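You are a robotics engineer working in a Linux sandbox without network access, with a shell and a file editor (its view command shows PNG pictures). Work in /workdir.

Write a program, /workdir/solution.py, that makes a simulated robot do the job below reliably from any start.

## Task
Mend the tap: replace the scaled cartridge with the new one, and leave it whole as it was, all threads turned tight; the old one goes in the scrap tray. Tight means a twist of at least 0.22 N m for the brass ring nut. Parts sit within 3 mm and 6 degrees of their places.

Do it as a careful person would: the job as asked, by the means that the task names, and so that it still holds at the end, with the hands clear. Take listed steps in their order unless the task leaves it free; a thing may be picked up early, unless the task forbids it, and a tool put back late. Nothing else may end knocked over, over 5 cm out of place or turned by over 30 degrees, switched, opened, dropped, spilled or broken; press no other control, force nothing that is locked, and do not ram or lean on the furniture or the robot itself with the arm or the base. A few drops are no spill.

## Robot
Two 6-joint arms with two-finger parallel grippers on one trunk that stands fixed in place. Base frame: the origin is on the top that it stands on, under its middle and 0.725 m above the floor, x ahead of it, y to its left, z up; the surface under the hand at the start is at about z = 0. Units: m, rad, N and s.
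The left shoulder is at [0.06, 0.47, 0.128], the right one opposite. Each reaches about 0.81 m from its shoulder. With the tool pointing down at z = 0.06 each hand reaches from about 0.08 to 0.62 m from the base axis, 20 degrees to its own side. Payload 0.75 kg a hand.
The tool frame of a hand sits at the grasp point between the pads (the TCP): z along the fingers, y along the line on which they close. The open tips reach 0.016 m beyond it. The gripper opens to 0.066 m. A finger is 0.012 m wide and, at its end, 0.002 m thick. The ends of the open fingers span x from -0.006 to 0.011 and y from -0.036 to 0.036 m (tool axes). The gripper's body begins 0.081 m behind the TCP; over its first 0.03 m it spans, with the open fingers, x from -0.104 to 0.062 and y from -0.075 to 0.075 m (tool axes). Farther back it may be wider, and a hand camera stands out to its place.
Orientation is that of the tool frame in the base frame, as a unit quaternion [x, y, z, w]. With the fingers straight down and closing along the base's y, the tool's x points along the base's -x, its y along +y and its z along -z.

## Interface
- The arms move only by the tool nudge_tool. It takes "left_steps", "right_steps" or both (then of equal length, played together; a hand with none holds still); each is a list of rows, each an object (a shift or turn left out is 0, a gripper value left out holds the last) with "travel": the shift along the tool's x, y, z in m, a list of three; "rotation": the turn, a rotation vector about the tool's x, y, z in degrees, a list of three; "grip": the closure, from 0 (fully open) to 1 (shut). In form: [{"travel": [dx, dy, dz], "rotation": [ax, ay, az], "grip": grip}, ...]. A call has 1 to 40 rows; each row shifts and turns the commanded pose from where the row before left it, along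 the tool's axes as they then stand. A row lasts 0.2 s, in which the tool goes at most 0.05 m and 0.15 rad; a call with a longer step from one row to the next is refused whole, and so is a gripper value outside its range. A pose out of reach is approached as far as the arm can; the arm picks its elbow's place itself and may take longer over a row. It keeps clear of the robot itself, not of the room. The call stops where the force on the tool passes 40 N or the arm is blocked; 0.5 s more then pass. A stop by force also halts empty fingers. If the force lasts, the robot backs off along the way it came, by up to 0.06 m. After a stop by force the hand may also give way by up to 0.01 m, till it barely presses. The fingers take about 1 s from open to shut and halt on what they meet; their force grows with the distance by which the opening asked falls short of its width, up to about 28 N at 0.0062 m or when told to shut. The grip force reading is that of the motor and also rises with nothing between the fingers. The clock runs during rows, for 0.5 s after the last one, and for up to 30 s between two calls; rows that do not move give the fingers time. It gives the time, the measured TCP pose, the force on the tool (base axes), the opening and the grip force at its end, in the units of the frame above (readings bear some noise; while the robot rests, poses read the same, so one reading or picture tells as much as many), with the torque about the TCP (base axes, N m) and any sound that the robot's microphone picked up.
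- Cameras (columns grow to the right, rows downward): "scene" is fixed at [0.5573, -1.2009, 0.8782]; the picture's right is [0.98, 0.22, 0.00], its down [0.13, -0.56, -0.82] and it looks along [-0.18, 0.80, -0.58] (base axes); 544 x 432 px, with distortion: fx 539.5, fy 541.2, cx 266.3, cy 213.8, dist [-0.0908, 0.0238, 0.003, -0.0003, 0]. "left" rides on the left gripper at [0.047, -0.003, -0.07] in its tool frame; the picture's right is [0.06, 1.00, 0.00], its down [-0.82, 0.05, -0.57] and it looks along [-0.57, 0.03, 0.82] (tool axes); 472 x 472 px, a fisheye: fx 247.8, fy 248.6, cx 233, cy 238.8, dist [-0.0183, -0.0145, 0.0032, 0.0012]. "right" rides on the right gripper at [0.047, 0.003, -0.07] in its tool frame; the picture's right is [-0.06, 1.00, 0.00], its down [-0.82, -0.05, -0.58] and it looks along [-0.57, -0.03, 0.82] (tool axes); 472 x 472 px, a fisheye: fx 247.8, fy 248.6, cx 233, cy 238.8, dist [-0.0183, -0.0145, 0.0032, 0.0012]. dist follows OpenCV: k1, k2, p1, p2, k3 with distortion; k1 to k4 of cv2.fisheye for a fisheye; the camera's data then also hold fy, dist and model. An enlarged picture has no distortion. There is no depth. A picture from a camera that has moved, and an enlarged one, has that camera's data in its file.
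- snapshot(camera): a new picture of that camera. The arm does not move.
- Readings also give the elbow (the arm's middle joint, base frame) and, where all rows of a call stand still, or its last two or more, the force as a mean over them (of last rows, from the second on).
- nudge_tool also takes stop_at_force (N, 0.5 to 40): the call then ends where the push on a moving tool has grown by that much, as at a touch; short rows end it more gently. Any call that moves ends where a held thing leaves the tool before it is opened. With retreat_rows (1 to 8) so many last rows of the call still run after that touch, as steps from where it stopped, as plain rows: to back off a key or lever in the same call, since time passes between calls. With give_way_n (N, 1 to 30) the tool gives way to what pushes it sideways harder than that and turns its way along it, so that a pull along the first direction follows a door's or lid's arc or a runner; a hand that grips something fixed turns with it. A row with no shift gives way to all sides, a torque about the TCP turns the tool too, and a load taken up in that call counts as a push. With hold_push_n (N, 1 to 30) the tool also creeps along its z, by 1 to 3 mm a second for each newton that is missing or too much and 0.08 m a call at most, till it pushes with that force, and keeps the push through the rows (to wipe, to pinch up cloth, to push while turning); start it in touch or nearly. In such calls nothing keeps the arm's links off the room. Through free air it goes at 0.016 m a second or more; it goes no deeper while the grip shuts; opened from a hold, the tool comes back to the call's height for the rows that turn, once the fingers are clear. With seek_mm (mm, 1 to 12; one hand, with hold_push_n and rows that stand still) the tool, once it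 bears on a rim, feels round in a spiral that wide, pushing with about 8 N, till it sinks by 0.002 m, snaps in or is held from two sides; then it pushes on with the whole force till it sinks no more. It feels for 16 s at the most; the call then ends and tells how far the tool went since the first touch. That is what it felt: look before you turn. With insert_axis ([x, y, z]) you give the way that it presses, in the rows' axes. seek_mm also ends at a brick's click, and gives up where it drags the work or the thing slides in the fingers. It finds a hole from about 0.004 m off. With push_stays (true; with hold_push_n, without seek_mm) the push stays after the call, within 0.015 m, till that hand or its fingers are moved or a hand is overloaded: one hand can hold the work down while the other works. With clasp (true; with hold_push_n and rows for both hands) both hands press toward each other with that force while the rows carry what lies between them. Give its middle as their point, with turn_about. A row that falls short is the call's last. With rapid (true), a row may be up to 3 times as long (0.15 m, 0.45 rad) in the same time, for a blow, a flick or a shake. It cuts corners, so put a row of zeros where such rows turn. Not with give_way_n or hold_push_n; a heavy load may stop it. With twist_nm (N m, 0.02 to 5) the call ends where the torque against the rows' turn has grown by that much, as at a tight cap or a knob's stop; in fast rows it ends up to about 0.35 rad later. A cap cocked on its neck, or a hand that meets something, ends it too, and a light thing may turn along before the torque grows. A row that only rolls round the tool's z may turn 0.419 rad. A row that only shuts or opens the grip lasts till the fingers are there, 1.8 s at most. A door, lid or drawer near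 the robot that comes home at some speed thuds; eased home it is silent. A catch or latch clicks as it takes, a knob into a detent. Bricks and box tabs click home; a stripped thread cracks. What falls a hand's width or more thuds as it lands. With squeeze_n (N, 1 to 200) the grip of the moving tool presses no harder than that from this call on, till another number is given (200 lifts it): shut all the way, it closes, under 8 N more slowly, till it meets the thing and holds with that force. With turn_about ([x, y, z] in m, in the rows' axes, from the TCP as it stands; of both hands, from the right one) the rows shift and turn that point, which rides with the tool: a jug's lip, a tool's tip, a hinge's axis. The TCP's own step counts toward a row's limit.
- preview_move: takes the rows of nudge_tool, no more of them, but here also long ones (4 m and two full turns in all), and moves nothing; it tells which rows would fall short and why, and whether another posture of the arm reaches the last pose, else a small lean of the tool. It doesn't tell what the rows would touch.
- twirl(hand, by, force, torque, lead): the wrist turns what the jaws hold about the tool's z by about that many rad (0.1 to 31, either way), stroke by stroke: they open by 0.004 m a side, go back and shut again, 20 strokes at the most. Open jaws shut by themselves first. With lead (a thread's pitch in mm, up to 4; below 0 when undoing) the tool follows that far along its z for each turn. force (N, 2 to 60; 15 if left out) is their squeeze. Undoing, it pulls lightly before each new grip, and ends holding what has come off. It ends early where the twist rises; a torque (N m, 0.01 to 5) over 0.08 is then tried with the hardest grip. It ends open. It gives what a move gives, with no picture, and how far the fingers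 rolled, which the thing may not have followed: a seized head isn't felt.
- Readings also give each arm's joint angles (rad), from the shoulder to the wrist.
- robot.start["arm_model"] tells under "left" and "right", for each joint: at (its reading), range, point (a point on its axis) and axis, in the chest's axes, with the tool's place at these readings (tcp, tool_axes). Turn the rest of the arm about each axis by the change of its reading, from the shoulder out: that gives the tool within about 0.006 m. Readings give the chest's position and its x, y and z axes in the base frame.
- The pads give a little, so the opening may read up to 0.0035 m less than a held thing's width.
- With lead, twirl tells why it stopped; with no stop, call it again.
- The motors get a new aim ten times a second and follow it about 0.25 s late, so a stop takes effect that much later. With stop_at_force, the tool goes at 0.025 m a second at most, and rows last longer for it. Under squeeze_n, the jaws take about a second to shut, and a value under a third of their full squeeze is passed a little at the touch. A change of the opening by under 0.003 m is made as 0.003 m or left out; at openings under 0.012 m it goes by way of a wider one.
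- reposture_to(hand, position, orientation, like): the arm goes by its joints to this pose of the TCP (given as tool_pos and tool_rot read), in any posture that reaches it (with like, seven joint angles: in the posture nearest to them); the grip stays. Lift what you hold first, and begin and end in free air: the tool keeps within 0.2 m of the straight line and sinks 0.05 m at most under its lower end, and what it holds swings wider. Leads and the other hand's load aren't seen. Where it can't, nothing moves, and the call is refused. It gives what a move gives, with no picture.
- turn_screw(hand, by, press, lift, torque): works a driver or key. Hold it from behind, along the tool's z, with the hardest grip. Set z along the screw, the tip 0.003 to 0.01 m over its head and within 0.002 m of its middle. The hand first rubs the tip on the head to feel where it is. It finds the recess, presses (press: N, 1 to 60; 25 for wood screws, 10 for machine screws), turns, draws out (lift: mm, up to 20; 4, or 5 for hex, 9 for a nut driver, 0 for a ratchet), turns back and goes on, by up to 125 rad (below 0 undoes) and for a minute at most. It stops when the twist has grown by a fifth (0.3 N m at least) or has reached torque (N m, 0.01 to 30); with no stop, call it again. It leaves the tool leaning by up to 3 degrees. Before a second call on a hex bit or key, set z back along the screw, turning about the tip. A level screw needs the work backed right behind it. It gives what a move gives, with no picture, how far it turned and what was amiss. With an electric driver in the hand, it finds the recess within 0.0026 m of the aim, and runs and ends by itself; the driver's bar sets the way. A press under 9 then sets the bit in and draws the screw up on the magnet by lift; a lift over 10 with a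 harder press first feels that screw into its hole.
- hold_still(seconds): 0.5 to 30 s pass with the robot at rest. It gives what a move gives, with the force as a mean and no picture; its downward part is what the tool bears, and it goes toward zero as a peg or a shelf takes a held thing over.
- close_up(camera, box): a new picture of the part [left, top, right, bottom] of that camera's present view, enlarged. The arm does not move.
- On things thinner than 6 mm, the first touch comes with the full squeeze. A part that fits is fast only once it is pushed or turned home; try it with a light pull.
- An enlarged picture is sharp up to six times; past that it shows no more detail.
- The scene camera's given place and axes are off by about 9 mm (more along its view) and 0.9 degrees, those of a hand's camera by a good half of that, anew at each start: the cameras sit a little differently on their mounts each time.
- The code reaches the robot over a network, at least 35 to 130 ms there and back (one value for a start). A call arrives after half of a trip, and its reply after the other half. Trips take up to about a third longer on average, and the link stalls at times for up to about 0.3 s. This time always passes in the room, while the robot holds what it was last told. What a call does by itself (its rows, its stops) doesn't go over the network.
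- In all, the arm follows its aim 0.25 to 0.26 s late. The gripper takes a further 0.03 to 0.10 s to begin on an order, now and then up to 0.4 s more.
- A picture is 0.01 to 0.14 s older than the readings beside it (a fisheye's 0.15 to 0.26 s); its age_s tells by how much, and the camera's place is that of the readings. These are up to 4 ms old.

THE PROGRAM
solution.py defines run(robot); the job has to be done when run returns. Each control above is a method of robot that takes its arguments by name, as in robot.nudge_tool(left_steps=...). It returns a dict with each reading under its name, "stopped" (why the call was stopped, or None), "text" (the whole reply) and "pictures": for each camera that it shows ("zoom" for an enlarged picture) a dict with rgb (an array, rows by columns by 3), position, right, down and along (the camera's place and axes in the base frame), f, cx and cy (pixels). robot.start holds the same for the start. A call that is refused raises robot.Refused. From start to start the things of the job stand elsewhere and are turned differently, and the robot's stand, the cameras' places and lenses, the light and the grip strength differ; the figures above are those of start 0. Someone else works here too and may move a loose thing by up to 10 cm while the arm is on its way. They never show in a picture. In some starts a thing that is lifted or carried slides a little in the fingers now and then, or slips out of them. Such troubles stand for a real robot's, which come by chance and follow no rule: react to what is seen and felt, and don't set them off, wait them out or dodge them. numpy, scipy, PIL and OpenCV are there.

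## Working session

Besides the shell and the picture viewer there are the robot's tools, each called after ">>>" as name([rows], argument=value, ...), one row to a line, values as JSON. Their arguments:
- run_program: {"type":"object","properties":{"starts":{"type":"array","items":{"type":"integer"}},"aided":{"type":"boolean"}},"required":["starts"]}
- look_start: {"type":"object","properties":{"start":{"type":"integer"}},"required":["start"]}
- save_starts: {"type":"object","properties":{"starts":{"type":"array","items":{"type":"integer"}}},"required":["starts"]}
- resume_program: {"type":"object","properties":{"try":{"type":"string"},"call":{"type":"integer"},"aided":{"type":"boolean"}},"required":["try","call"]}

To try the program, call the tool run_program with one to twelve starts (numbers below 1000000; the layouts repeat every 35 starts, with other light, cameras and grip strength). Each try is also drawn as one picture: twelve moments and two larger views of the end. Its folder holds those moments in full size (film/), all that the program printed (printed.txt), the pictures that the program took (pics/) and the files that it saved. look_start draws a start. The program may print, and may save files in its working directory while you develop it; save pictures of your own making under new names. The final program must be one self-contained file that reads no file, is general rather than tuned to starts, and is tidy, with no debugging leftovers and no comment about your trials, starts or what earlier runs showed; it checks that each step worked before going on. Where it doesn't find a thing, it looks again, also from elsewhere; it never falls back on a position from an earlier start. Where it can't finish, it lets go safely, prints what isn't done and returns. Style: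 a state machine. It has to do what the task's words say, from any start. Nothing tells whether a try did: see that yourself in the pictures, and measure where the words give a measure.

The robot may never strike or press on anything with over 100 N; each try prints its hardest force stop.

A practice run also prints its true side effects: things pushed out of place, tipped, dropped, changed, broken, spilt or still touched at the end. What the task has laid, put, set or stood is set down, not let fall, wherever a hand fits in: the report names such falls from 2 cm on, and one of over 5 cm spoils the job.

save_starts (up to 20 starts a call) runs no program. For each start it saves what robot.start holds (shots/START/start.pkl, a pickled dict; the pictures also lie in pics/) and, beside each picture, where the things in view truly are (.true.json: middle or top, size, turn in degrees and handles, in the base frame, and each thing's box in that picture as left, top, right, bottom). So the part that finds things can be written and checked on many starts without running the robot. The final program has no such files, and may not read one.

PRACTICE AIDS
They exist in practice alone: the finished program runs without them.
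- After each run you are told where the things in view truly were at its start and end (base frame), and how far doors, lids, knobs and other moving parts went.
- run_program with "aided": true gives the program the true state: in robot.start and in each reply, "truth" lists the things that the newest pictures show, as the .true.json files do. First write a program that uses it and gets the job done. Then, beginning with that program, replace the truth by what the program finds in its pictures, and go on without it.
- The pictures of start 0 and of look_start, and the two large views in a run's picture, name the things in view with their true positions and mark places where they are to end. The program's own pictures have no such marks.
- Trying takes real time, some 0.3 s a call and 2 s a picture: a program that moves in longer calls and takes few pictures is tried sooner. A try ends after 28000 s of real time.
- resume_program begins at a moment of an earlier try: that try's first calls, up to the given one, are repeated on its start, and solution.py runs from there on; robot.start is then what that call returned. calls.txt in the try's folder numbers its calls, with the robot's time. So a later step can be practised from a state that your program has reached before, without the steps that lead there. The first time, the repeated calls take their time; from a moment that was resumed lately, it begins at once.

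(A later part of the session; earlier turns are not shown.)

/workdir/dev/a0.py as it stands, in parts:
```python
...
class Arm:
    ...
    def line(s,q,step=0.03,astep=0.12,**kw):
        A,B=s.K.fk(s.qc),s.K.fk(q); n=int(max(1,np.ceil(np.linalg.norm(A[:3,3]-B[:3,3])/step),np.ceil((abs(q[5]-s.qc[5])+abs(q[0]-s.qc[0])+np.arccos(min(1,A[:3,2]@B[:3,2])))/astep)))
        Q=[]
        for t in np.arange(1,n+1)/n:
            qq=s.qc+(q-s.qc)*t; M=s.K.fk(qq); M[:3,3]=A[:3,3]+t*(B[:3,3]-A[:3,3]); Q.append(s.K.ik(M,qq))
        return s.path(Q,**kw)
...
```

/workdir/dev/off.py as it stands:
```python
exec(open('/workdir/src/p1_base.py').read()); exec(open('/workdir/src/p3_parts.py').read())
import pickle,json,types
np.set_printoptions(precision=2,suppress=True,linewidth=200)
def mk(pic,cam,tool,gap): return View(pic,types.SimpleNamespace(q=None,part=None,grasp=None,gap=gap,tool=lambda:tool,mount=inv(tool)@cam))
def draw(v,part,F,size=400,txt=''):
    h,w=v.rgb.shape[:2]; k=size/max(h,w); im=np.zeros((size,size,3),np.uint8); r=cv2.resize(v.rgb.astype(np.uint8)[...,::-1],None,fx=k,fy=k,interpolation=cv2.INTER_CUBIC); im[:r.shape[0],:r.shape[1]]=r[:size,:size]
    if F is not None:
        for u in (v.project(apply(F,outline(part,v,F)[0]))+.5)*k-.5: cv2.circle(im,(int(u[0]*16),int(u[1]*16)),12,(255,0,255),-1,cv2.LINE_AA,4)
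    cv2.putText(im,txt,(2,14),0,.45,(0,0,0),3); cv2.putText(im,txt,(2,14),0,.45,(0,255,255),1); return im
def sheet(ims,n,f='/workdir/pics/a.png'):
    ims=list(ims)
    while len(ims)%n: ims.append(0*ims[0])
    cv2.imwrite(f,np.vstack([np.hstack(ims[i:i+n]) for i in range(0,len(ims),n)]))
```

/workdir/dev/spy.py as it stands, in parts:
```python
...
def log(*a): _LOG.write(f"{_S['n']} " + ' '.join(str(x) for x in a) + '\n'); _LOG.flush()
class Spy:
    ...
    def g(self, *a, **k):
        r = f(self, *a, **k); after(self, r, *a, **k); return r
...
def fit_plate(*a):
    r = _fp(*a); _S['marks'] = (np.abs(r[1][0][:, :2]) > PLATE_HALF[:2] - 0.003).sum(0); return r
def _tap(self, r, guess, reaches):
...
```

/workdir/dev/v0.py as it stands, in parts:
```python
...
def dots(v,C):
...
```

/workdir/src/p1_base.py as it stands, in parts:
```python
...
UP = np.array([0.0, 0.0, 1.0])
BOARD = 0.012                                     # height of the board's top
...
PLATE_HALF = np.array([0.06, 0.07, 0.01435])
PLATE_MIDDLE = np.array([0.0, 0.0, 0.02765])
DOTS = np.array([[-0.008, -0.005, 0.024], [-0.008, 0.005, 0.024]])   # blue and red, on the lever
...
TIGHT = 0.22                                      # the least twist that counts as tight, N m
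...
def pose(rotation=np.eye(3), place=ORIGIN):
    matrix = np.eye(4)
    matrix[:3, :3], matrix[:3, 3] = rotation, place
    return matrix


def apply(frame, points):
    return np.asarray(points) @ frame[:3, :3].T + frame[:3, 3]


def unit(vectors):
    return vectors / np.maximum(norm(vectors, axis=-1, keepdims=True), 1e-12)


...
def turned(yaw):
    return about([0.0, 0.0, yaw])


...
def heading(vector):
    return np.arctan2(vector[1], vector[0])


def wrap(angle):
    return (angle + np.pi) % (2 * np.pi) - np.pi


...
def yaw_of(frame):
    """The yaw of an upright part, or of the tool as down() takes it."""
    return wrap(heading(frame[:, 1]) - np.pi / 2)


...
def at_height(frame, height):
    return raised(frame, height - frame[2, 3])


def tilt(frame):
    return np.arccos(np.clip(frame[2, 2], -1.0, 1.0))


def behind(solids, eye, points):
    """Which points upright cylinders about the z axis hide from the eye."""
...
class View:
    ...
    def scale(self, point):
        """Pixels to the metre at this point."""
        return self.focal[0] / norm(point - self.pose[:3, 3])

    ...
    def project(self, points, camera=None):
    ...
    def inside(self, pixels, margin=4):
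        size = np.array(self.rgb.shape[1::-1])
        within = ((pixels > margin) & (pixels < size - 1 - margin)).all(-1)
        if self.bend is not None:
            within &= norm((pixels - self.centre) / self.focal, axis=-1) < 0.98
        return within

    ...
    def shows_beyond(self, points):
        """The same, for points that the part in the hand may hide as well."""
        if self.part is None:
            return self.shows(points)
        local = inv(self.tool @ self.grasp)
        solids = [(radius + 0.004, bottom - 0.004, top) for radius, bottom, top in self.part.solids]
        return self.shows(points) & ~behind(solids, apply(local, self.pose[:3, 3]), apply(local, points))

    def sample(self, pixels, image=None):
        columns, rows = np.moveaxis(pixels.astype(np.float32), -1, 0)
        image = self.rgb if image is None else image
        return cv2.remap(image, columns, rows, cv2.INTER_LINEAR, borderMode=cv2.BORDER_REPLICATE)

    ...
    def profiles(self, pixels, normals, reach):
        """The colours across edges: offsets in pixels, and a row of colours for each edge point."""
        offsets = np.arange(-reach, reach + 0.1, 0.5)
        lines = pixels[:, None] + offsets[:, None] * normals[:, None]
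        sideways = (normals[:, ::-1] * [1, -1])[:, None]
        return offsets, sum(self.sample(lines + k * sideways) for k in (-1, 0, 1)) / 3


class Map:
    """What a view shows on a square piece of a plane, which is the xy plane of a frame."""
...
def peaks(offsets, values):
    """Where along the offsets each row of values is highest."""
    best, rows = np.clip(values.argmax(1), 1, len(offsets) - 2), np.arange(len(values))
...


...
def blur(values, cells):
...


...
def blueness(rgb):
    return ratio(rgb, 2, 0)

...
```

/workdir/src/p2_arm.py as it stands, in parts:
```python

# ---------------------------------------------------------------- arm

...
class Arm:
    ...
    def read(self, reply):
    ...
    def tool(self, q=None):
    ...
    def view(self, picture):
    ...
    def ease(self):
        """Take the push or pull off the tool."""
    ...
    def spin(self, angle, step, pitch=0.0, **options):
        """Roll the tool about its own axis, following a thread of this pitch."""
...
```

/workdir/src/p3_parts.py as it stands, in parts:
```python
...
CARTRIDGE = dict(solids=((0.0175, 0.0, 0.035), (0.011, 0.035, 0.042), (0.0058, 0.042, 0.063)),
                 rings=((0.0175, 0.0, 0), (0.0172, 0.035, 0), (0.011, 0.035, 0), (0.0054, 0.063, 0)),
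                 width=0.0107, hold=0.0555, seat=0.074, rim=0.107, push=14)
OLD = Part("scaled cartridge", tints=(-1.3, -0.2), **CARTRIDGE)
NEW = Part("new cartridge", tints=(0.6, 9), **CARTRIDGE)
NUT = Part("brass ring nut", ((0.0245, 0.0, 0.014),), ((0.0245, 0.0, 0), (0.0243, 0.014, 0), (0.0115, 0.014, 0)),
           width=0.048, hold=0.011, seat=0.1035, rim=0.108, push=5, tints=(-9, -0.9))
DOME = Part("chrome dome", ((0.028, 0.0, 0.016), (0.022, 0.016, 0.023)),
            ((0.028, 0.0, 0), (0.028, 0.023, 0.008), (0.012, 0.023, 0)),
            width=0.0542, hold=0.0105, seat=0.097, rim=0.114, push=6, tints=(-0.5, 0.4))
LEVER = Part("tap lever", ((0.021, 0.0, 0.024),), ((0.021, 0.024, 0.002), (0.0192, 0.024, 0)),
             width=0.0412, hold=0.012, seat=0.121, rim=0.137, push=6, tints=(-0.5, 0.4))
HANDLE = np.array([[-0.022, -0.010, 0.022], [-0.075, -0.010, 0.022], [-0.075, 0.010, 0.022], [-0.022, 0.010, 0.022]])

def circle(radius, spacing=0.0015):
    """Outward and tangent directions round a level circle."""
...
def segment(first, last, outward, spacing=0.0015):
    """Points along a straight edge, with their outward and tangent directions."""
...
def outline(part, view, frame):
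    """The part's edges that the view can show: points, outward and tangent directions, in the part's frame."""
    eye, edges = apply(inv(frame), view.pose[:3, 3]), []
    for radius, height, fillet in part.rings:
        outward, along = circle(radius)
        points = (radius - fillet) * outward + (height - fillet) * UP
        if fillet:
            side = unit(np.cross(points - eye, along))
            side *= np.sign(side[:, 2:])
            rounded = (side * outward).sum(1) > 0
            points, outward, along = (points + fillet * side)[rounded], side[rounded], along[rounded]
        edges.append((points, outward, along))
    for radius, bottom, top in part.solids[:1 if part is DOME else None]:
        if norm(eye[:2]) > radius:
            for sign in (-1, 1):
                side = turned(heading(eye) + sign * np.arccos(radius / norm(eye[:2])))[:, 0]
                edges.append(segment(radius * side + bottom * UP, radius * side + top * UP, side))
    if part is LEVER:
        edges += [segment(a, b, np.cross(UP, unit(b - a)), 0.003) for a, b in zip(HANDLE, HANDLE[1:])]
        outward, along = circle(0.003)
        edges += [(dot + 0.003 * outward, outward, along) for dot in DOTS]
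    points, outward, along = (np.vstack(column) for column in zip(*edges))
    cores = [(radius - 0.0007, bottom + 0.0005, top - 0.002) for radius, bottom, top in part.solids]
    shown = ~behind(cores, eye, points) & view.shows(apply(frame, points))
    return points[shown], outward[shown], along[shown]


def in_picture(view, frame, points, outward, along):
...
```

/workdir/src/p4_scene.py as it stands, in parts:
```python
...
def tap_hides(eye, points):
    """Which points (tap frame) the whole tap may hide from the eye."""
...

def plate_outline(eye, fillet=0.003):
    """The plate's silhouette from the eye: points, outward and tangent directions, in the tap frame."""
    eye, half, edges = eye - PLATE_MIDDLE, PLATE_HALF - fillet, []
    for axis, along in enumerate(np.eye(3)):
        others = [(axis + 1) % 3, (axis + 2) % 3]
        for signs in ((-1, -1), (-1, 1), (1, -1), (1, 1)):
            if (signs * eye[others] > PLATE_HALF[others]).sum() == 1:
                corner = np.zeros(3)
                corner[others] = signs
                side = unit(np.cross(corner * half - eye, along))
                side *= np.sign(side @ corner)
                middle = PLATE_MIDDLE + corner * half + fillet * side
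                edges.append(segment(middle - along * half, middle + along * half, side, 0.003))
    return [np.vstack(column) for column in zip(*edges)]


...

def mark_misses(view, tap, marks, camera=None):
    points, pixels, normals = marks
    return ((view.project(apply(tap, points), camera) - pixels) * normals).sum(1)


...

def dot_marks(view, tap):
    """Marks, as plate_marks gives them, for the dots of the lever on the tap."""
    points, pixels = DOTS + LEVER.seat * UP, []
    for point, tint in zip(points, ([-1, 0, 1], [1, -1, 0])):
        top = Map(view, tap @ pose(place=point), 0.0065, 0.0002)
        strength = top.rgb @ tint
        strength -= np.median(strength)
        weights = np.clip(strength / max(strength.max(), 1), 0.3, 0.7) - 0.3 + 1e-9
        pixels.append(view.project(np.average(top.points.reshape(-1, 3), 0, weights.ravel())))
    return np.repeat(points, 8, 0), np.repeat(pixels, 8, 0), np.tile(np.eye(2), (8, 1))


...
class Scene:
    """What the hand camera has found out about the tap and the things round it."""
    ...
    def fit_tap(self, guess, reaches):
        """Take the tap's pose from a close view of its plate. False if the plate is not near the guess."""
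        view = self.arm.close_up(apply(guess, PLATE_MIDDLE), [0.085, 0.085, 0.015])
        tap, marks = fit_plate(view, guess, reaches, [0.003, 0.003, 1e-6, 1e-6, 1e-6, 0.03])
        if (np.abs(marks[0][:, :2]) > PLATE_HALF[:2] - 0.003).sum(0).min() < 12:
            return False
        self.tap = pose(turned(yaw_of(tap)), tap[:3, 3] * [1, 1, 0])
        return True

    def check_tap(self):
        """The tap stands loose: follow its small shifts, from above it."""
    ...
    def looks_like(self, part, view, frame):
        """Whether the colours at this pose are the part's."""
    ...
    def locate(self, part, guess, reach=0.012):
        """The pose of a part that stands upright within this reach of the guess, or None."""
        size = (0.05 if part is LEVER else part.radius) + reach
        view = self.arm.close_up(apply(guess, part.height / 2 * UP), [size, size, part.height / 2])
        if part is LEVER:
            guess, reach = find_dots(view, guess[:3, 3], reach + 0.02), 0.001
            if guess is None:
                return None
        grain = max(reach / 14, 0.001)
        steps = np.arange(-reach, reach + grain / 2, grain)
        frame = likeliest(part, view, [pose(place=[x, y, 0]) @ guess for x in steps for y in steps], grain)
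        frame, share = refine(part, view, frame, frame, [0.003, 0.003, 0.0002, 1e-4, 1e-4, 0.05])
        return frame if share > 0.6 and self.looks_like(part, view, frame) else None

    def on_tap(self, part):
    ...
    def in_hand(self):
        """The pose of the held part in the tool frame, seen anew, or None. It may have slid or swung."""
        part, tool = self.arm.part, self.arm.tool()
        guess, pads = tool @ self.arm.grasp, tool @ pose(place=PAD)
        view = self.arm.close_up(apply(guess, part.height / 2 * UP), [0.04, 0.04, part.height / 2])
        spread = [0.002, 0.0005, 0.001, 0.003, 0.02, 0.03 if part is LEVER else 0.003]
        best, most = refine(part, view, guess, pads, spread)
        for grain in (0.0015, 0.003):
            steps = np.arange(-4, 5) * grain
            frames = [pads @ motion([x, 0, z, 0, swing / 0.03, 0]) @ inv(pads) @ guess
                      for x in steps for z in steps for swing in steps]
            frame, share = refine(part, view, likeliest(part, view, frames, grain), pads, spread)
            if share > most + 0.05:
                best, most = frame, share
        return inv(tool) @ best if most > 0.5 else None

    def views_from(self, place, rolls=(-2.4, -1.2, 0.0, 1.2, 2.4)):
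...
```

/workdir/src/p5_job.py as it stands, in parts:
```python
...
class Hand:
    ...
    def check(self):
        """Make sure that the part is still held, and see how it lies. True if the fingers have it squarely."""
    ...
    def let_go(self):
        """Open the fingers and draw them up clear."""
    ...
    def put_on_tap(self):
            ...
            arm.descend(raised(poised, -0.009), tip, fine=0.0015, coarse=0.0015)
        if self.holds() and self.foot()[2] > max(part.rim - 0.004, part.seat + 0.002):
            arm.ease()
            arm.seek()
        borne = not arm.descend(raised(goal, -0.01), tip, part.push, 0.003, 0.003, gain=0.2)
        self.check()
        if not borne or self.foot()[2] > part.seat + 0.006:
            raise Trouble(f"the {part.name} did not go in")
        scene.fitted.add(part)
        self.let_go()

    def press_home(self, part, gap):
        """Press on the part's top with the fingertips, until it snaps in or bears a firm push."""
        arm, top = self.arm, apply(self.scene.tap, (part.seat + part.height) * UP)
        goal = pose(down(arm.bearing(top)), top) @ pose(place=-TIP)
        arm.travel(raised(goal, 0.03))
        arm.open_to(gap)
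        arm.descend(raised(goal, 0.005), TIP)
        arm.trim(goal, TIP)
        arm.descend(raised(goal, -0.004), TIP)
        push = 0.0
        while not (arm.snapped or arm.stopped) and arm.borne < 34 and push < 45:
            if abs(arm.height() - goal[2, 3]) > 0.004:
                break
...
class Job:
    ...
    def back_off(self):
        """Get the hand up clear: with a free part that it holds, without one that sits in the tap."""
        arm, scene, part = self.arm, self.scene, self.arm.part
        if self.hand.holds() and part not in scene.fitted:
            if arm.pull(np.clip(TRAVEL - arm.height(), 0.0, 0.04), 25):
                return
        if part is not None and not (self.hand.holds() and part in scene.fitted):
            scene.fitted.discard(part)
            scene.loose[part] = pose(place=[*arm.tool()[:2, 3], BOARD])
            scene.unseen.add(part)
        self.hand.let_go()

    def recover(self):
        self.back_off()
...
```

```bash
cd /workdir
for s in 5 12 21 4 6 7; do echo == $s; tools/lg 022 $s 110 | grep -E "TROUBLE|TIGHT|pull |SEEK|None|False|STOP" | grep -v "torque grew" | head -14; done; tools/lg 022 4 | tail -14
```

```text
== 5
70 pull tap lever True fz -16.8 side 8
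128 pull chrome dome True fz -7.2 side 6
240 pull brass ring nut True fz -4.7 side 8
275 tap False [54 2] [-0.3 -0.2] -0.0 err [-0.3 -0.4]
275 TROUBLE the tap is not where it was gap 0.0661
285 tap False [59 2] [0.1 -0.4] -0.1 err [-0.1 -0.9]
285 TROUBLE the tap is not where it was gap 0.0661
295 tap False [59 2] [0 -0.3] -0.1 err [-0.1 -0.7]
295 TROUBLE the tap is not where it was gap 0.0661
305 tap False [59 1] [0.4 -0.2] -0.1 err [0.3 -0.9]
305 TROUBLE the tap is not where it was gap 0.0661
315 tap False [59 2] [0.2 -0.2] -0.0 err [0.1 -0.8]
315 TROUBLE the tap is not where it was gap 0.0661
325 tap False [59 2] [0.1 -0.2] -0.1 err [0 -0.7]
== 12
64 pull tap lever True fz -12.6 side 9
125 pull chrome dome True fz -7.4 side 12
235 pull brass ring nut True fz -6.2 side 5
300 pull scaled cartridge True fz -13.0 side 9
589 TIGHT True foot 99.0 grip 29.9 gap 0.0475 145:8 145:8 145:8 -154:-9 -154:-8 -154:-9 -58:-8 -58:44 -56:61
694 locate tap lever None [0.55] TRUE at [-165.1 -109.8 24 ] tilt 0
697 locate tap lever None TRUE at [-165.1 -109.8 24 ] tilt 0
698 locate tap lever None TRUE at [-165.1 -109.8 24 ] tilt 0
699 locate tap lever None TRUE at [-165.1 -109.8 24 ] tilt 0
700 locate tap lever None [0.29] TRUE at [-165.1 -109.8 24 ] tilt 0
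703 locate tap lever None TRUE at [-165.1 -109.8 24 ] tilt 0
704 TROUBLE the tap lever was not where it had been gap 0.0657
714 locate tap lever None [0.52] TRUE at [-164.8 -109.4 24 ] tilt 0
717 locate tap lever None TRUE at [-164.8 -109.4 24 ] tilt 0
== 21
66 pull tap lever True fz -12.4 side 10
128 pull chrome dome True fz -5.2 side 12
241 pull brass ring nut True fz -3.4 side 7
310 pull scaled cartridge True fz -17.2 side 7
579 TIGHT True foot 99.0 grip 32.7 gap 0.0473 151:10 151:10 151:9 -148:-10 -148:-10 -148:-12 -49:-13 -48:49
== 4
64 pull tap lever True fz -20.3 side 7
121 pull chrome dome True fz -10.3 side 3
228 pull brass ring nut True fz -5.8 side 4
299 pull scaled cartridge True fz -20.3 side 6
608 TIGHT True foot 99.0 grip 25.6 gap 0.0473 -45:27 -43:34 -42:38 -40:36 -38:20 -36:34 -35:45 -33:42 -32:60
== 6
64 pull tap lever True fz -16.5 side 3
121 pull chrome dome True fz -15.7 side 3
234 pull brass ring nut True fz -4.7 side 3
301 pull scaled cartridge True fz -18.5 side 6
339 locate new cartridge None [0.05] TRUE at [59.9 225.5 44 ] tilt 0
343 locate new cartridge None [0.2] TRUE at [70.5 246.8 44 ] tilt 0
344 TROUBLE the new cartridge was not where it had been gap 0.0657
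579 TIGHT True foot 99.0 grip 32.8 gap 0.0472 150:8 149:9 150:10 -149:-8 -149:-8 -149:-8 -50:-8 -50:60
611 tap False [5 51] [0.6 0.4] 0.1 err [0.4 1.2]
611 TROUBLE the tap is not where it was gap 0.0531
623 pull chrome dome True fz -4.3 side 8
== 7
64 pull tap lever True fz -15.6 side 6
121 pull chrome dome True fz -5.4 side 2
227 pull brass ring nut True fz -5.8 side 4
293 pull scaled cartridge True fz -16.5 side 4
409 STOP stopped in row 7 (right hand): the held thing left the tool
409 TROUBLE stopped in row 7 (right hand): the held thing left the tool; the commanded pose is now the measure
586 TIGHT True foot 99.0 grip 33.0 gap 0.0471 146:11 146:11 146:11 -153:-11 -153:-12 -153:-8 -54:-11 -55:43 -5
641 STOP stopped in row 10 (right hand): it sank and bears again, or is held from two sides
641 SEEK -> [-0.2 0.6 98.6]
754 pull tap lever True fz -7.1 side 4
756 TROUBLE the lever was not in line with the spout gap 0.041
757 pull tap lever True fz -4.5 side 1
693 locate chrome dome [0.2 0.2 97.9] [0.9] err [0.4 0.6 0.4] tilt 0/0
698 locate tap lever [-51 -152.3 11.3] yaw 47.6 [0.62] err [1.4 1.1 -0.7] tilt 0/0
714 hand tap lever [2.5 -0.1 20.6] d [-0.1 -0.1 -0 ] [0 1.3 -1.3] [0.77, 0.78, 0.5] 0.041 err [1.3 1.4 -0.2] tilt 2/1
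718 hand tap lever [2.3 -0.1 20.9] d [-0.2 0 0.3] [0 -0.8 -0.4] [0.87, 0.74, 0.54] 0.041 err [1.2 -0.4 -0.5] tilt 2/2
719 tap True [33 38] [0.3 -0.8] -0.5 err [1 0]
747 touch tip [0.4 0.5 121.7] fz 11.12
748 hand tap lever [3.2 0.3 20.3] d [1 0.3 -0.6] [-0 2.1 1.7] [0.7, 0.7, 0.8] 0.0409 err [0 -0.5 0.7] tilt 1/1
756 tap True [53 66] [0.1 -0.9] -0.5 err [0.8 -0 ]
757 locate tap lever [0.6 0.4 121.1] yaw -2.2 [0.79] err [0.8 -0.8 -0.9] tilt 0/0
768 touch tip [0.8 0.3 145.8] fz 7.4
775 HEARD snap fz 25.5
780 tap True [49 62] [0.1 -0.5] -0.5 err [0.8 0.3]
781 locate tap lever [0.5 0.2 120.6] yaw -1.8 [0.72] err [0.7 -0.8 -0.4] tilt 0/0
782 end cpu 8 drag [1.9 3.1 3.5]
```

```bash
cd /workdir && cat >> dev/off.py <<'EOF'
import glob
PARTS={x.name:x for x in (OLD,NEW,NUT,DOME,LEVER)}
def views(pat,part=None,kinds=('locate','hand')):
    for f in sorted(glob.glob(f'/workdir/runs/{pat}/views.pkl')):
        for d in pickle.load(open(f,'rb')):
            if d['kind'] in kinds and (part is None or d['part']==part.name):
                p=dict(d['pic']); p['rgb']=cv2.imdecode(p['rgb'],1); d['id']=f.split('/')[-2].replace('_start','/')+':%d'%d['n']
                d['v']=mk(p,d['tool']@d['mount'],d['tool'],d['gap']); F=d.get('res')
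                d['F']=None if F is None else d['tool']@F if d['kind']=='hand' else F
                if d['guess'] is not None: d['G']=d['tool']@d['guess'] if d['kind']=='hand' else d['guess']
                yield d
EOF
cat > dev/t8.py <<'EOF'
exec(open('/workdir/dev/off.py').read())
ims=[]
for d in views('022*',LEVER):
    if d['F'] is None or not d['true']: continue
    ty=np.radians(d['true'][1]+90)+yaw_of(d['W']); e=np.degrees(wrap(yaw_of(d['F'])-ty))
    print(d['id'],d['kind'][0],'%.1f'%e,end=' | ')
    if d['id'].startswith(('022/4:','022/7:7')): 
        m=Map(d['v'],d['F']@pose(place=[-.03,0,.024]),.06,.0002); im=m.rgb[160:440,:,::-1].astype(np.uint8).copy()
        for y in(-.01,.01): cv2.line(im,(75,int(140+y/.0002)),(340,int(140+y/.0002)),(255,0,255),1)
        cv2.putText(im,d['id']+' %.1f'%e,(2,14),0,.5,(0,255,255),1); ims.append(cv2.resize(im,None,fx=.7,fy=.7,interpolation=cv2.INTER_AREA))
sheet(ims[:15],3)
EOF
python dev/t8.py
```

```text
022/12:66 h 0.4 | 022/12:69 h -0.4 | 022/12:90 l -1.4 | 022/12:704 l -1.8 | 022/12:724 l -0.4 | 022/12:743 l -0.5 | 022/12:763 l -0.5 | 022/12:783 l -0.3 | 022/12:803 l -1.0 | 022/21:68 h -0.1 | 022/21:71 h -0.9 | 022/21:94 l 0.9 | 022/21:673 l -0.4 | 022/21:690 h -0.6 | 022/21:694 h 0.5 | 022/21:715 h 0.7 | 022/21:723 l 0.0 | 022/21:747 l 0.2 | 022/4:66 h -0.4 | 022/4:69 h 0.2 | 022/4:89 l -0.8 | 022/4:698 l -0.9 | 022/4:714 h 0.5 | 022/4:718 h 0.9 | 022/4:748 h 2.7 | 022/4:757 l 3.3 | 022/4:781 l 3.7 | 022/5:72 h -0.3 | 022/5:75 h -0.5 | 022/5:96 l -0.8 | 022/6:66 h -0.9 | 022/6:69 h -1.6 | 022/6:90 l -0.6 | 022/6:699 l -0.3 | 022/6:716 h 1.0 | 022/6:720 h 0.6 | 022/6:739 h -0.4 | 022/6:749 l -2.4 | 022/6:773 l -2.4 | 022/7:66 h 0.1 | 022/7:69 h -0.2 | 022/7:90 l 1.8 | 022/7:675 l -1.0 | 022/7:693 h -1.2 | 022/7:697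 h 1.6 | 022/7:716 h 1.8 | 022/7:724 l -1.0 | 022/7:756 h 2.1 | 022/7:763 h 1.6 | 022/7:791 h 2.0 | 022/7:800 l -0.6 | 022/7:824 l -0.9 | 
```

View /workdir/pics/a.png

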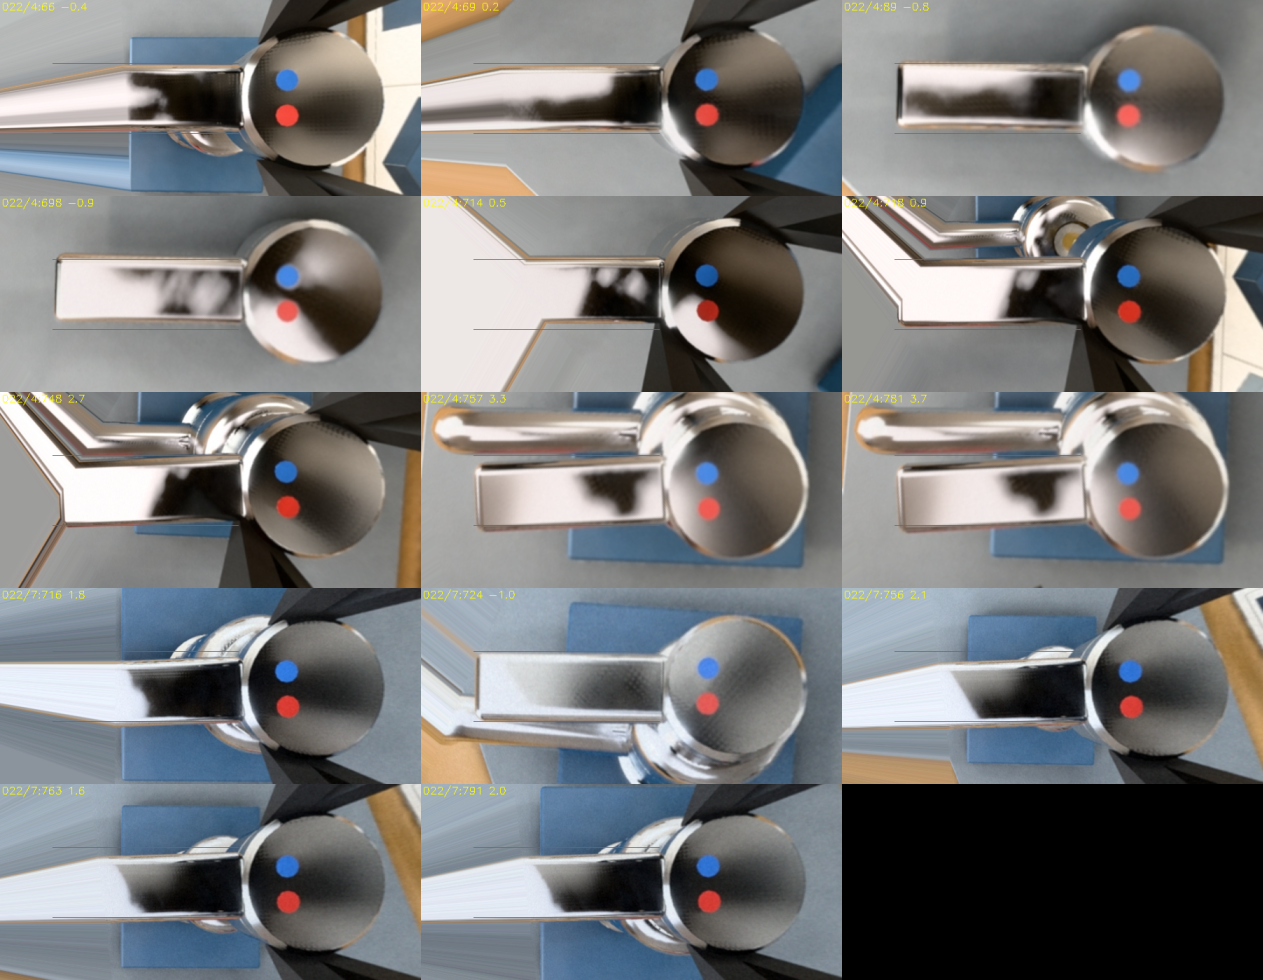

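```bash
cd /workdir && cat > dev/t9.py <<'EOF'
exec(open('/workdir/dev/off.py').read())
ims=[]
for part in (NUT,DOME,LEVER,NEW):
    R=np.arange(.003,.031,.0002); Z=np.arange(-.004,part.height+.004,.0004); acc=np.zeros((len(Z),len(R))); cnt=acc+1e-9
    out,al=circle(.01); ex=[]
    for d in views('02[12]*',part,('locate',)):
        if d['F'] is None or not d['true']: continue
        v=d['v']; F=at_height(d['F'],d['G'][2,3] if d['G'][2,3]>.05 else BOARD)
        if v.scale(F[:3,3])<3500: continue
        ex.append(d); eye=apply(inv(F),v.pose[:3,3]); L=blur(np.log(v.rgb+30),1.)
        for i,z in enumerate(Z):
            P=(R[:,None,None]*out+z*UP).reshape(-1,3); O=np.tile(out,(len(R),1)); A=np.tile(al,(len(R),1))
            px,n=in_picture(v,F,P,O,A); g=np.tanh(norm(v.sample((px+1.2*n).reshape(len(R),-1,2),L)-v.sample((px-1.2*n).reshape(len(R),-1,2),L),axis=-1)/.2)
            ok=(~behind([(r-.0015,b+.001,t-.003) for r,b,t in part.solids],eye,P)).reshape(g.shape)
            acc[i]+=(g*ok).sum(1); cnt[i]+=ok.sum(1)
    m=(acc/cnt)[::-1]; m=cv2.resize(m,None,fx=2,fy=4,interpolation=cv2.INTER_CUBIC); im=cv2.applyColorMap(np.clip(m/.9*255,0,255).astype(np.uint8),cv2.COLORMAP_INFERNO)
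    for r,z,f in part.rings: cv2.drawMarker(im,(int((r-R[0])/.0001+1),int((Z[-1]-z)/.0001+2)),(255,255,0),0,12,1)
    ims.append((im,ex)); print(part.name,len(ex))
H=720; pad=lambda im:np.pad(im,((0,H-len(im)),(0,0),(0,0)))
c=[pad(np.vstack([ims[0][0],ims[1][0]])),pad(ims[2][0]),pad(ims[3][0][:H])]
hs=[d for d in views('022*',NUT,('hand',)) if d['F'] is not None]
c.append(np.vstack([draw(hs[k]['v'],NUT,hs[k]['F'],360) for k in (2,9)]))
cv2.imwrite('pics/a.png',np.hstack(c))
EOF
python dev/t9.py
```

```text
brass ring nut 17
chrome dome 12
tap lever 0
new cartridge 10
```

View /workdir/pics/a.png

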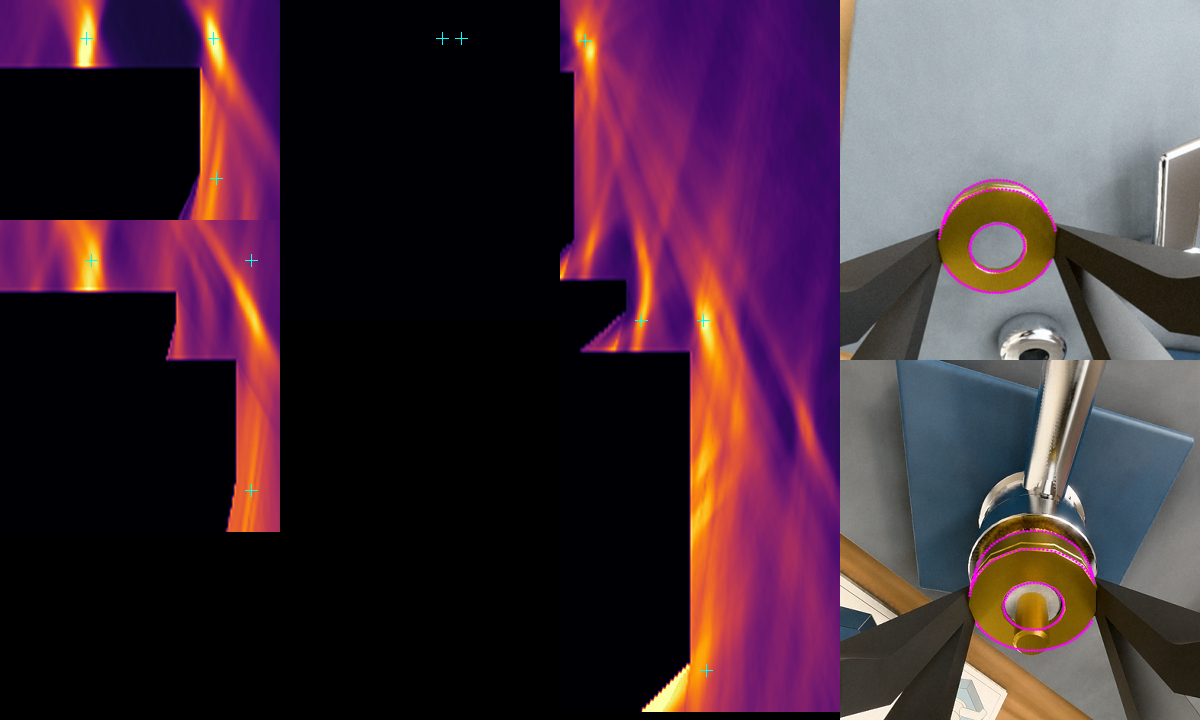

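```bash
cd /workdir && cat > dev/sub.py <<'EOF'
import os; os.chdir('/workdir')
def sub(f,a,b,n=1):
    f={1:'src/p1_base.py',2:'src/p2_arm.py',3:'src/p3_parts.py',4:'src/p4_scene.py',5:'src/p5_job.py'}.get(f,f)
    s=open(f).read(); assert s.count(a)>=1,(f,a); open(f,'w').write(s.replace(a,b) if n==0 else s.replace(a,b,n))
def between(f,a,b,new):
    f={1:'src/p1_base.py',2:'src/p2_arm.py',3:'src/p3_parts.py',4:'src/p4_scene.py',5:'src/p5_job.py'}.get(f,f)
    s=open(f).read(); i=s.index(a); j=s.index(b,i); open(f,'w').write(s[:i]+new+s[j:])
EOF
cat > dev/ev.py <<'EOF'
# offline evaluation of locate / in_hand on saved views
import sys
exec(open('/workdir/dev/off.py').read()); exec(open('/workdir/src/p4_scene.py').read())
from multiprocessing import Pool
_r=refine; SH=[]
def refine(*a,**k):
    r=_r(*a,**k); SH.append(r[1]); return r
def one(run):
    out=[]
    for d in views(run):
        if not d['true'] or d['true'][2]>8: continue
        part=PARTS[d['part']]; mid=[-.027*(part is LEVER),0,part.height/2]
        if norm(apply(d['G'],mid)-d['true'][0])>.015: continue
        arm=types.SimpleNamespace(close_up=lambda *a:d['v'],tool=lambda:d['tool'],part=part,grasp=d['guess']); s=Scene(arm); s.grey=d['grey']; s.tap=d['tap']; SH.clear()
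        if d['kind']=='hand': F=s.in_hand(); F=None if F is None else d['tool']@F
        else: F=s.locate(part,d['G'],.003 if d['G'][2,3]>.06 else .012)
        e=[np.nan]*5 if F is None else [*((apply(F,mid)-d['true'][0])*1000@turned(yaw_of(d['tool']))),np.degrees(tilt(F))-d['true'][2],np.degrees(wrap(yaw_of(F)-np.radians(d['true'][1]+90)-yaw_of(d['W'])))*(part is LEVER)]
        out.append((part.name,d['kind'],d['id'],max(SH+[0]),e))
    return out
if __name__=='__main__':
    runs=[f.split('/')[-1] for p in sys.argv[1:] for f in glob.glob('/workdir/runs/'+p+'*')]
    R=sum(Pool(8).map(one,runs),[])
    for k in sorted({r[:2] for r in R}):
        X=[r for r in R if r[:2]==k]; E=np.array([r[4] for r in X]); sh=[r[3] for r in X]
        np.set_printoptions(precision=1); print(k[0][:6],k[1][0],len(X),'m',np.nanmean(E,0),'s',np.nanstd(E,0),'max',np.nanmax(abs(E),0),'sh %.2f %.2f'%(min(sh),np.median(sh)),[r[2] for r in X if np.isnan(r[4][0])][:4])
EOF
nproc; export OMP_NUM_THREADS=1; python dev/ev.py 02 | sed 's/  */ /g'
python - <<'EOF'
exec(open('/workdir/dev/sub.py').read())
sub(3,"rings=((0.0175, 0.0, 0), (0.0172, 0.035, 0), (0.011, 0.035, 0), (0.0054, 0.063, 0))","rings=((0.0173, 0.0, 0), (0.0174, 0.035, 0), (0.0112, 0.036, 0), (0.0056, 0.0627, 0))")
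sub(3,"((0.0245, 0.0, 0), (0.0243, 0.014, 0), (0.0115, 0.014, 0))","((0.024, 0.0, 0), (0.0243, 0.0137, 0), (0.0114, 0.0135, 0))")
sub(3,"((0.021, 0.024, 0.002), (0.0192, 0.024, 0))","((0.021, 0.024, 0.002), (0.0195, 0.024, 0))")
sub(3,"[[-0.022, -0.010, 0.022], [-0.075, -0.010, 0.022], [-0.075, 0.010, 0.022], [-0.022, 0.010, 0.022]]","[[-0.022, -0.009, 0.022], [-0.075, -0.009, 0.022], [-0.075, 0.009, 0.022], [-0.022, 0.009, 0.022]]")
between(4,"def dot_marks","# ----------------",'''def dot_middles(view, lever):
    """The middles of the blue and the red dot, for a lever whose pose is roughly known."""
    middles = []
    for dot, tint in zip(DOTS, ([-1, 0, 1], [1, -1, 0])):
        top = Map(view, lever @ pose(place=dot), 0.0065, 0.0002)
        strength = top.rgb @ tint
        strength -= np.median(strength)
        weights = np.clip(strength / max(strength.max(), 1), 0.3, 0.7) - 0.3 + 1e-9
        middles.append(np.average(top.points.reshape(-1, 3), 0, weights.ravel()))
    return np.array(middles)


def dot_marks(view, tap):
    """Marks, as plate_marks gives them, for the dots of the lever on the tap."""
    pixels = view.project(dot_middles(view, tap @ pose(place=LEVER.seat * UP)))
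    return np.repeat(DOTS + LEVER.seat * UP, 8, 0), np.repeat(pixels, 8, 0), np.tile(np.eye(2), (8, 1))


def along_dots(view, lever):
    """The lever's pose, turned about its axis to agree with its dots."""
    blue, red = apply(inv(lever), dot_middles(view, lever))
    return lever @ pose(turned(heading(red - blue) - np.pi / 2))


''')
sub(4,"""        return frame if share > 0.6 and self.looks_like(part, view, frame) else None
""","""        if share < (0.4 if part is LEVER else 0.52) or not self.looks_like(part, view, frame):
            return None
        return along_dots(view, frame) if part is LEVER else frame
""")
sub(4,"""        return inv(tool) @ best if most > 0.5 else None
""","""        if most < 0.5:
            return None
        return inv(tool) @ (along_dots(view, best) if part is LEVER else best)
""")
EOF
echo; python dev/ev.py 02 | sed 's/  */ /g'
```

```text
2
brass h 61 m [ 0.4 0.2 -0.9 0.2 0. ] s [0.7 0.7 0.7 1.2 0. ] max [1.9 2.1 3.1 2.7 0. ] sh 0.70 0.85 []
brass l 27 m [ 0.2 0.4 -0.2 0. 0. ] s [0.7 0.6 0.5 0. 0. ] max [1.3 1.5 1.6 0. 0. ] sh 0.83 0.91 []
chrome h 61 m [-0.5 0.1 1.4 0.4 0. ] s [0.8 0.6 0.6 1.7 0. ] max [2.5 1.5 2.5 3.5 0. ] sh 0.60 0.84 []
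chrome l 30 m [ 0.3 0. -0.1 0. 0. ] s [0.9 0.5 0.5 0. 0. ] max [2.2 0.9 1.3 0. 0. ] sh 0.62 0.80 []
new ca h 32 m [ 0.2 -0.1 0.5 0.9 0. ] s [0.9 0.7 1.8 2.9 0. ] max [ 1.6 1.3 7.7 11.1 0. ] sh 0.43 0.72 ['020/21:291', '020/21:296']
new ca l 39 m [-0. 0.2 -0.5 -0.3 0. ] s [0.7 0.7 0.2 0.6 0. ] max [1.9 1.8 1. 3. 0. ] sh 0.57 0.74 ['020/2:27']
scaled h 24 m [ 0.2 -0. 0.4 0.5 0. ] s [0.9 0.7 1.3 0.7 0. ] max [2. 1.5 3.6 2. 0. ] sh 0.54 0.76 []
scaled l 5 m [-0.1 -0.2 -0.5 0. 0. ] s [0.7 0.7 0.3 0. 0. ] max [1. 1.1 1. 0. 0. ] sh 0.79 0.82 []
tap le h 51 m [ 0.2 -0. -0.4 -0.1 0.2] s [0.8 0.8 0.6 0.8 1.2] max [2. 1.9 1.8 1.8 3.8] sh 0.66 0.85 []
tap le l 35 m [ 0.2 0.1 -0.6 0. -0. ] s [0.7 0.8 0.3 0. 1.5] max [2. 1.3 1.2 0. 3.7] sh 0.48 0.64 ['022/12:694', '022/12:714', '022/12:734', '022/12:753']

brass h 61 m [-0. 0.2 -0.1 0.2 0. ] s [0.8 0.6 0.9 1.1 0. ] max [2.3 2.2 2.8 4.3 0. ] sh 0.64 0.81 []
brass l 27 m [0.1 0.5 0.1 0. 0. ] s [0.7 0.6 0.5 0. 0. ] max [1.2 1.5 1.4 0. 0. ] sh 0.79 0.89 []
chrome h 61 m [-0.5 0.1 1.4 0.4 0. ] s [0.8 0.6 0.6 1.7 0. ] max [2.5 1.5 2.5 3.5 0. ] sh 0.60 0.84 []
chrome l 30 m [ 0.3 0. -0.1 0. 0. ] s [0.9 0.5 0.5 0. 0. ] max [2.2 0.9 1.3 0. 0. ] sh 0.62 0.80 []
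new ca h 32 m [ 0. -0.1 -0.2 0. 0. ] s [0.8 0.7 0.6 1.8 0. ] max [2.9 1.3 1.4 7.7 0. ] sh 0.41 0.73 ['020/21:291', '020/21:296']
new ca l 39 m [-0. 0.2 -0.8 -0.3 0. ] s [0.7 0.7 0.2 0.6 0. ] max [1.9 1.7 1.3 3. 0. ] sh 0.60 0.79 []
scaled h 24 m [ 0.3 0. -0.2 0.3 0. ] s [0.8 0.6 0.9 0.9 0. ] max [2.3 1.4 2.2 2.2 0. ] sh 0.60 0.77 []
scaled l 5 m [-0. -0.2 -0.8 0. 0. ] s [0.7 0.7 0.3 0. 0. ] max [1. 1.1 1.2 0. 0. ] sh 0.82 0.86 []
tap le h 51 m [ 0.6 0.3 -0.4 -0.4 -0.6] s [0.7 0.5 0.7 1.3 0.6] max [2.1 1.5 1.8 2.9 2. ] sh 0.67 0.84 []
tap le l 35 m [ 0.5 0.3 -0.6 0. -0.3] s [0.8 0.7 0.3 0. 0.4] max [1.9 1.6 1.3 0. 1. ] sh 0.40 0.60 []
```

```bash
cd /workdir && export OMP_NUM_THREADS=1; python - <<'EOF'
exec(open('/workdir/dev/off.py').read())
for d in views('020_start21',NEW,('hand',)):
    print(d['id'],apply(inv(d['tool']),d['true'][0])*1000,apply(d['guess'],[0,0,.0315])*1000,d['true'][2],np.degrees(np.pi-tilt(d['tool'])))
for d in views('02*',NEW,('hand',)):
    if d['F'] is not None and d['true'] and abs(np.degrees(tilt(d['F']))-d['true'][2])>3: print(d['id'],np.degrees(tilt(d['F'])),d['F'][2,3])
exec(open('/workdir/dev/sub.py').read())
sub(3,"(0.0195, 0.024, 0)","(0.0192, 0.024, 0)")
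sub(3,"""        edges += [segment(a, b, np.cross(UP, unit(b - a)), 0.003) for a, b in zip(HANDLE, HANDLE[1:])]
""","")
sub(3,"(0.028, 0.023, 0.008), (0.012, 0.023, 0)","(0.028, 0.0235, 0.0072), (0.012, 0.0235, 0)")
EOF
python dev/ev.py 02 | sed 's/  */ /g' | grep -E "^(tap|chr)"
```

```text
020/21:291 [24.43  2.14 16.44] [14.79  0.08 24.23] 4 32.464470843986525
020/21:296 [23.77  0.99 17.17] [14.79  0.08 24.23] 5 36.20545108461323
021/21:320 5.282811332788282 0.07423906080700352
022/6:410 6.625785670982856 0.07575127817706179
chrome h 61 m [-0.4 0.1 0.4 0.1 0. ] s [0.8 0.6 0.5 1.6 0. ] max [2.3 1.5 1.5 3.1 0. ] sh 0.66 0.84 []
chrome l 30 m [ 0.1 0. -0.6 0. 0. ] s [0.8 0.5 0.3 0. 0. ] max [1.8 1.1 1.4 0. 0. ] sh 0.69 0.81 []
tap le h 51 m [ 0. 0.3 0.2 -0.4 -0.6] s [0.7 0.5 0.4 1.1 0.5] max [1.8 1.5 1. 2.4 1.9] sh 0.73 0.89 []
tap le l 35 m [ 0.6 0.5 -0.5 0. -0.3] s [0.8 0.7 0.2 0. 0.4] max [1.8 1.6 0.9 0. 1. ] sh 0.58 0.69 []
```

```bash
cd /workdir && python - <<'EOF'
exec(open('/workdir/dev/sub.py').read())
sub(4,"share < (0.4 if part is LEVER else 0.52)","share < 0.5")
between(4,"def plate_outline","def mark_misses",'''def plate_outline(view, tap, fillet=0.003):
    """The plate's silhouette that the view can show: points, outward and tangent directions, in the tap frame."""
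    eye, half, edges = apply(inv(tap), view.pose[:3, 3]), PLATE_HALF - fillet, []
    for axis, along in enumerate(np.eye(3)):
        others = [(axis + 1) % 3, (axis + 2) % 3]
        for signs in ((-1, -1), (-1, 1), (1, -1), (1, 1)):
            if (signs * (eye - PLATE_MIDDLE)[others] > PLATE_HALF[others]).sum() == 1:
                corner = np.zeros(3)
                corner[others] = signs
                middle = PLATE_MIDDLE + corner * half
                side = unit(np.cross(middle - eye, along))
                side *= np.sign(side @ corner)
                middle += fillet * side
                edges.append(segment(middle - along * half, middle + along * half, side, 0.003))
    points, outward, along = (np.vstack(column) for column in zip(*edges))
    shown = view.shows_beyond(apply(tap, points)) & ~tap_hides(eye, points)
    return points[shown], outward[shown], along[shown]


def plate_marks(view, tap, reach):
    """Where the view shows the plate's outline: its points (tap frame), their pixels and normals."""
    points, outward, along = plate_outline(view, tap)
    pixels, normals = in_picture(view, tap, points, outward, along)
    if not len(points):
        return points, pixels, normals
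    offsets, colours = view.profiles(pixels, normals, reach + 3)
    fall = -gaussian_filter1d(blueness(colours), 2.5, axis=1, order=1, mode="nearest")
    pixels += peaks(offsets, fall * (np.abs(offsets) <= reach))[:, None] * normals
    offsets, colours = view.profiles(pixels, normals, 7)
    inner, outer = colours[:, offsets <= -3].mean(1), colours[:, offsets >= 3].mean(1)
    tint = colours[..., 2] * np.exp(-blueness(outer))[:, None] - colours[..., 0]
    fall = -gaussian_filter1d(tint, 2.0, axis=1, order=1, mode="nearest")
    pixels += peaks(offsets, fall * (np.abs(offsets) <= 2.5))[:, None] * normals
    good = (blueness(inner) > np.maximum(blueness(outer) + 0.15, 0.08)) & (outer[:, 1] > 0.6 * inner[:, 1])
    good &= view.inside(pixels, 6)
    return points[good], pixels[good], normals[good]


def on_each_side(points):
    """How many of these points of the plate's outline lie on its sides that face along x, and along y."""
    return (np.abs(points[:, :2]) > PLATE_HALF[:2] - 0.003).sum(0)


''')
sub(4,"""        if (np.abs(marks[0][:, :2]) > PLATE_HALF[:2] - 0.003).sum(0).min() < 12:
            return False
""","""        found, shown = on_each_side(marks[0]), on_each_side(plate_outline(view, tap)[0])
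        if found.sum() < 25 or (found < 0.5 * shown - 4).any():
            return False
""")
sub(5,"""        scene.fitted.add(part)
        self.let_go()
""","""        scene.fitted.add(part)
        if part is LEVER:
            self.align_lever()
        self.let_go()

    def align_lever(self):
        \"\"\"Turn the held lever on its stem until it is in line with the spout.\"\"\"
        arm = self.arm
        arm.ease()
        for _ in range(3):
            askew = wrap(yaw_of(arm.tool() @ arm.grasp) - yaw_of(self.scene.tap))
            if abs(askew) > 0.025:
                arm.spin(askew, 0.03)
                self.check()
""")
sub(5,"""        self.hand.let_go()
        return self.put_dome_on""","""        self.hand.let_go()
        self.scene.check_tap()
        return self.put_dome_on""")
sub('dev/spy.py',"_S['marks'] = (np.abs(r[1][0][:, :2]) > PLATE_HALF[:2] - 0.003).sum(0)","_S['marks'] = np.r_[on_each_side(r[1][0]), on_each_side(plate_outline(a[0], r[0])[0])]")
EOF
cat > tools/sm <<'EOF'
#!/bin/bash
# sm RUN [lines]: troubles of each start
for d in /workdir/runs/$1_start*; do s=${d##*start}; echo "== $s $(grep -h TIGHT $d/log.txt | awk '{printf "%s grip %s %s; ",$3,$7,$NF}')"; /workdir/tools/lg $1 $s 100 | grep -E "TROUBLE|SEEK|hand.*None" | head -${2:-6}; done
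EOF
chmod +x tools/sm; tools/mk
```

```text
(no output)
```

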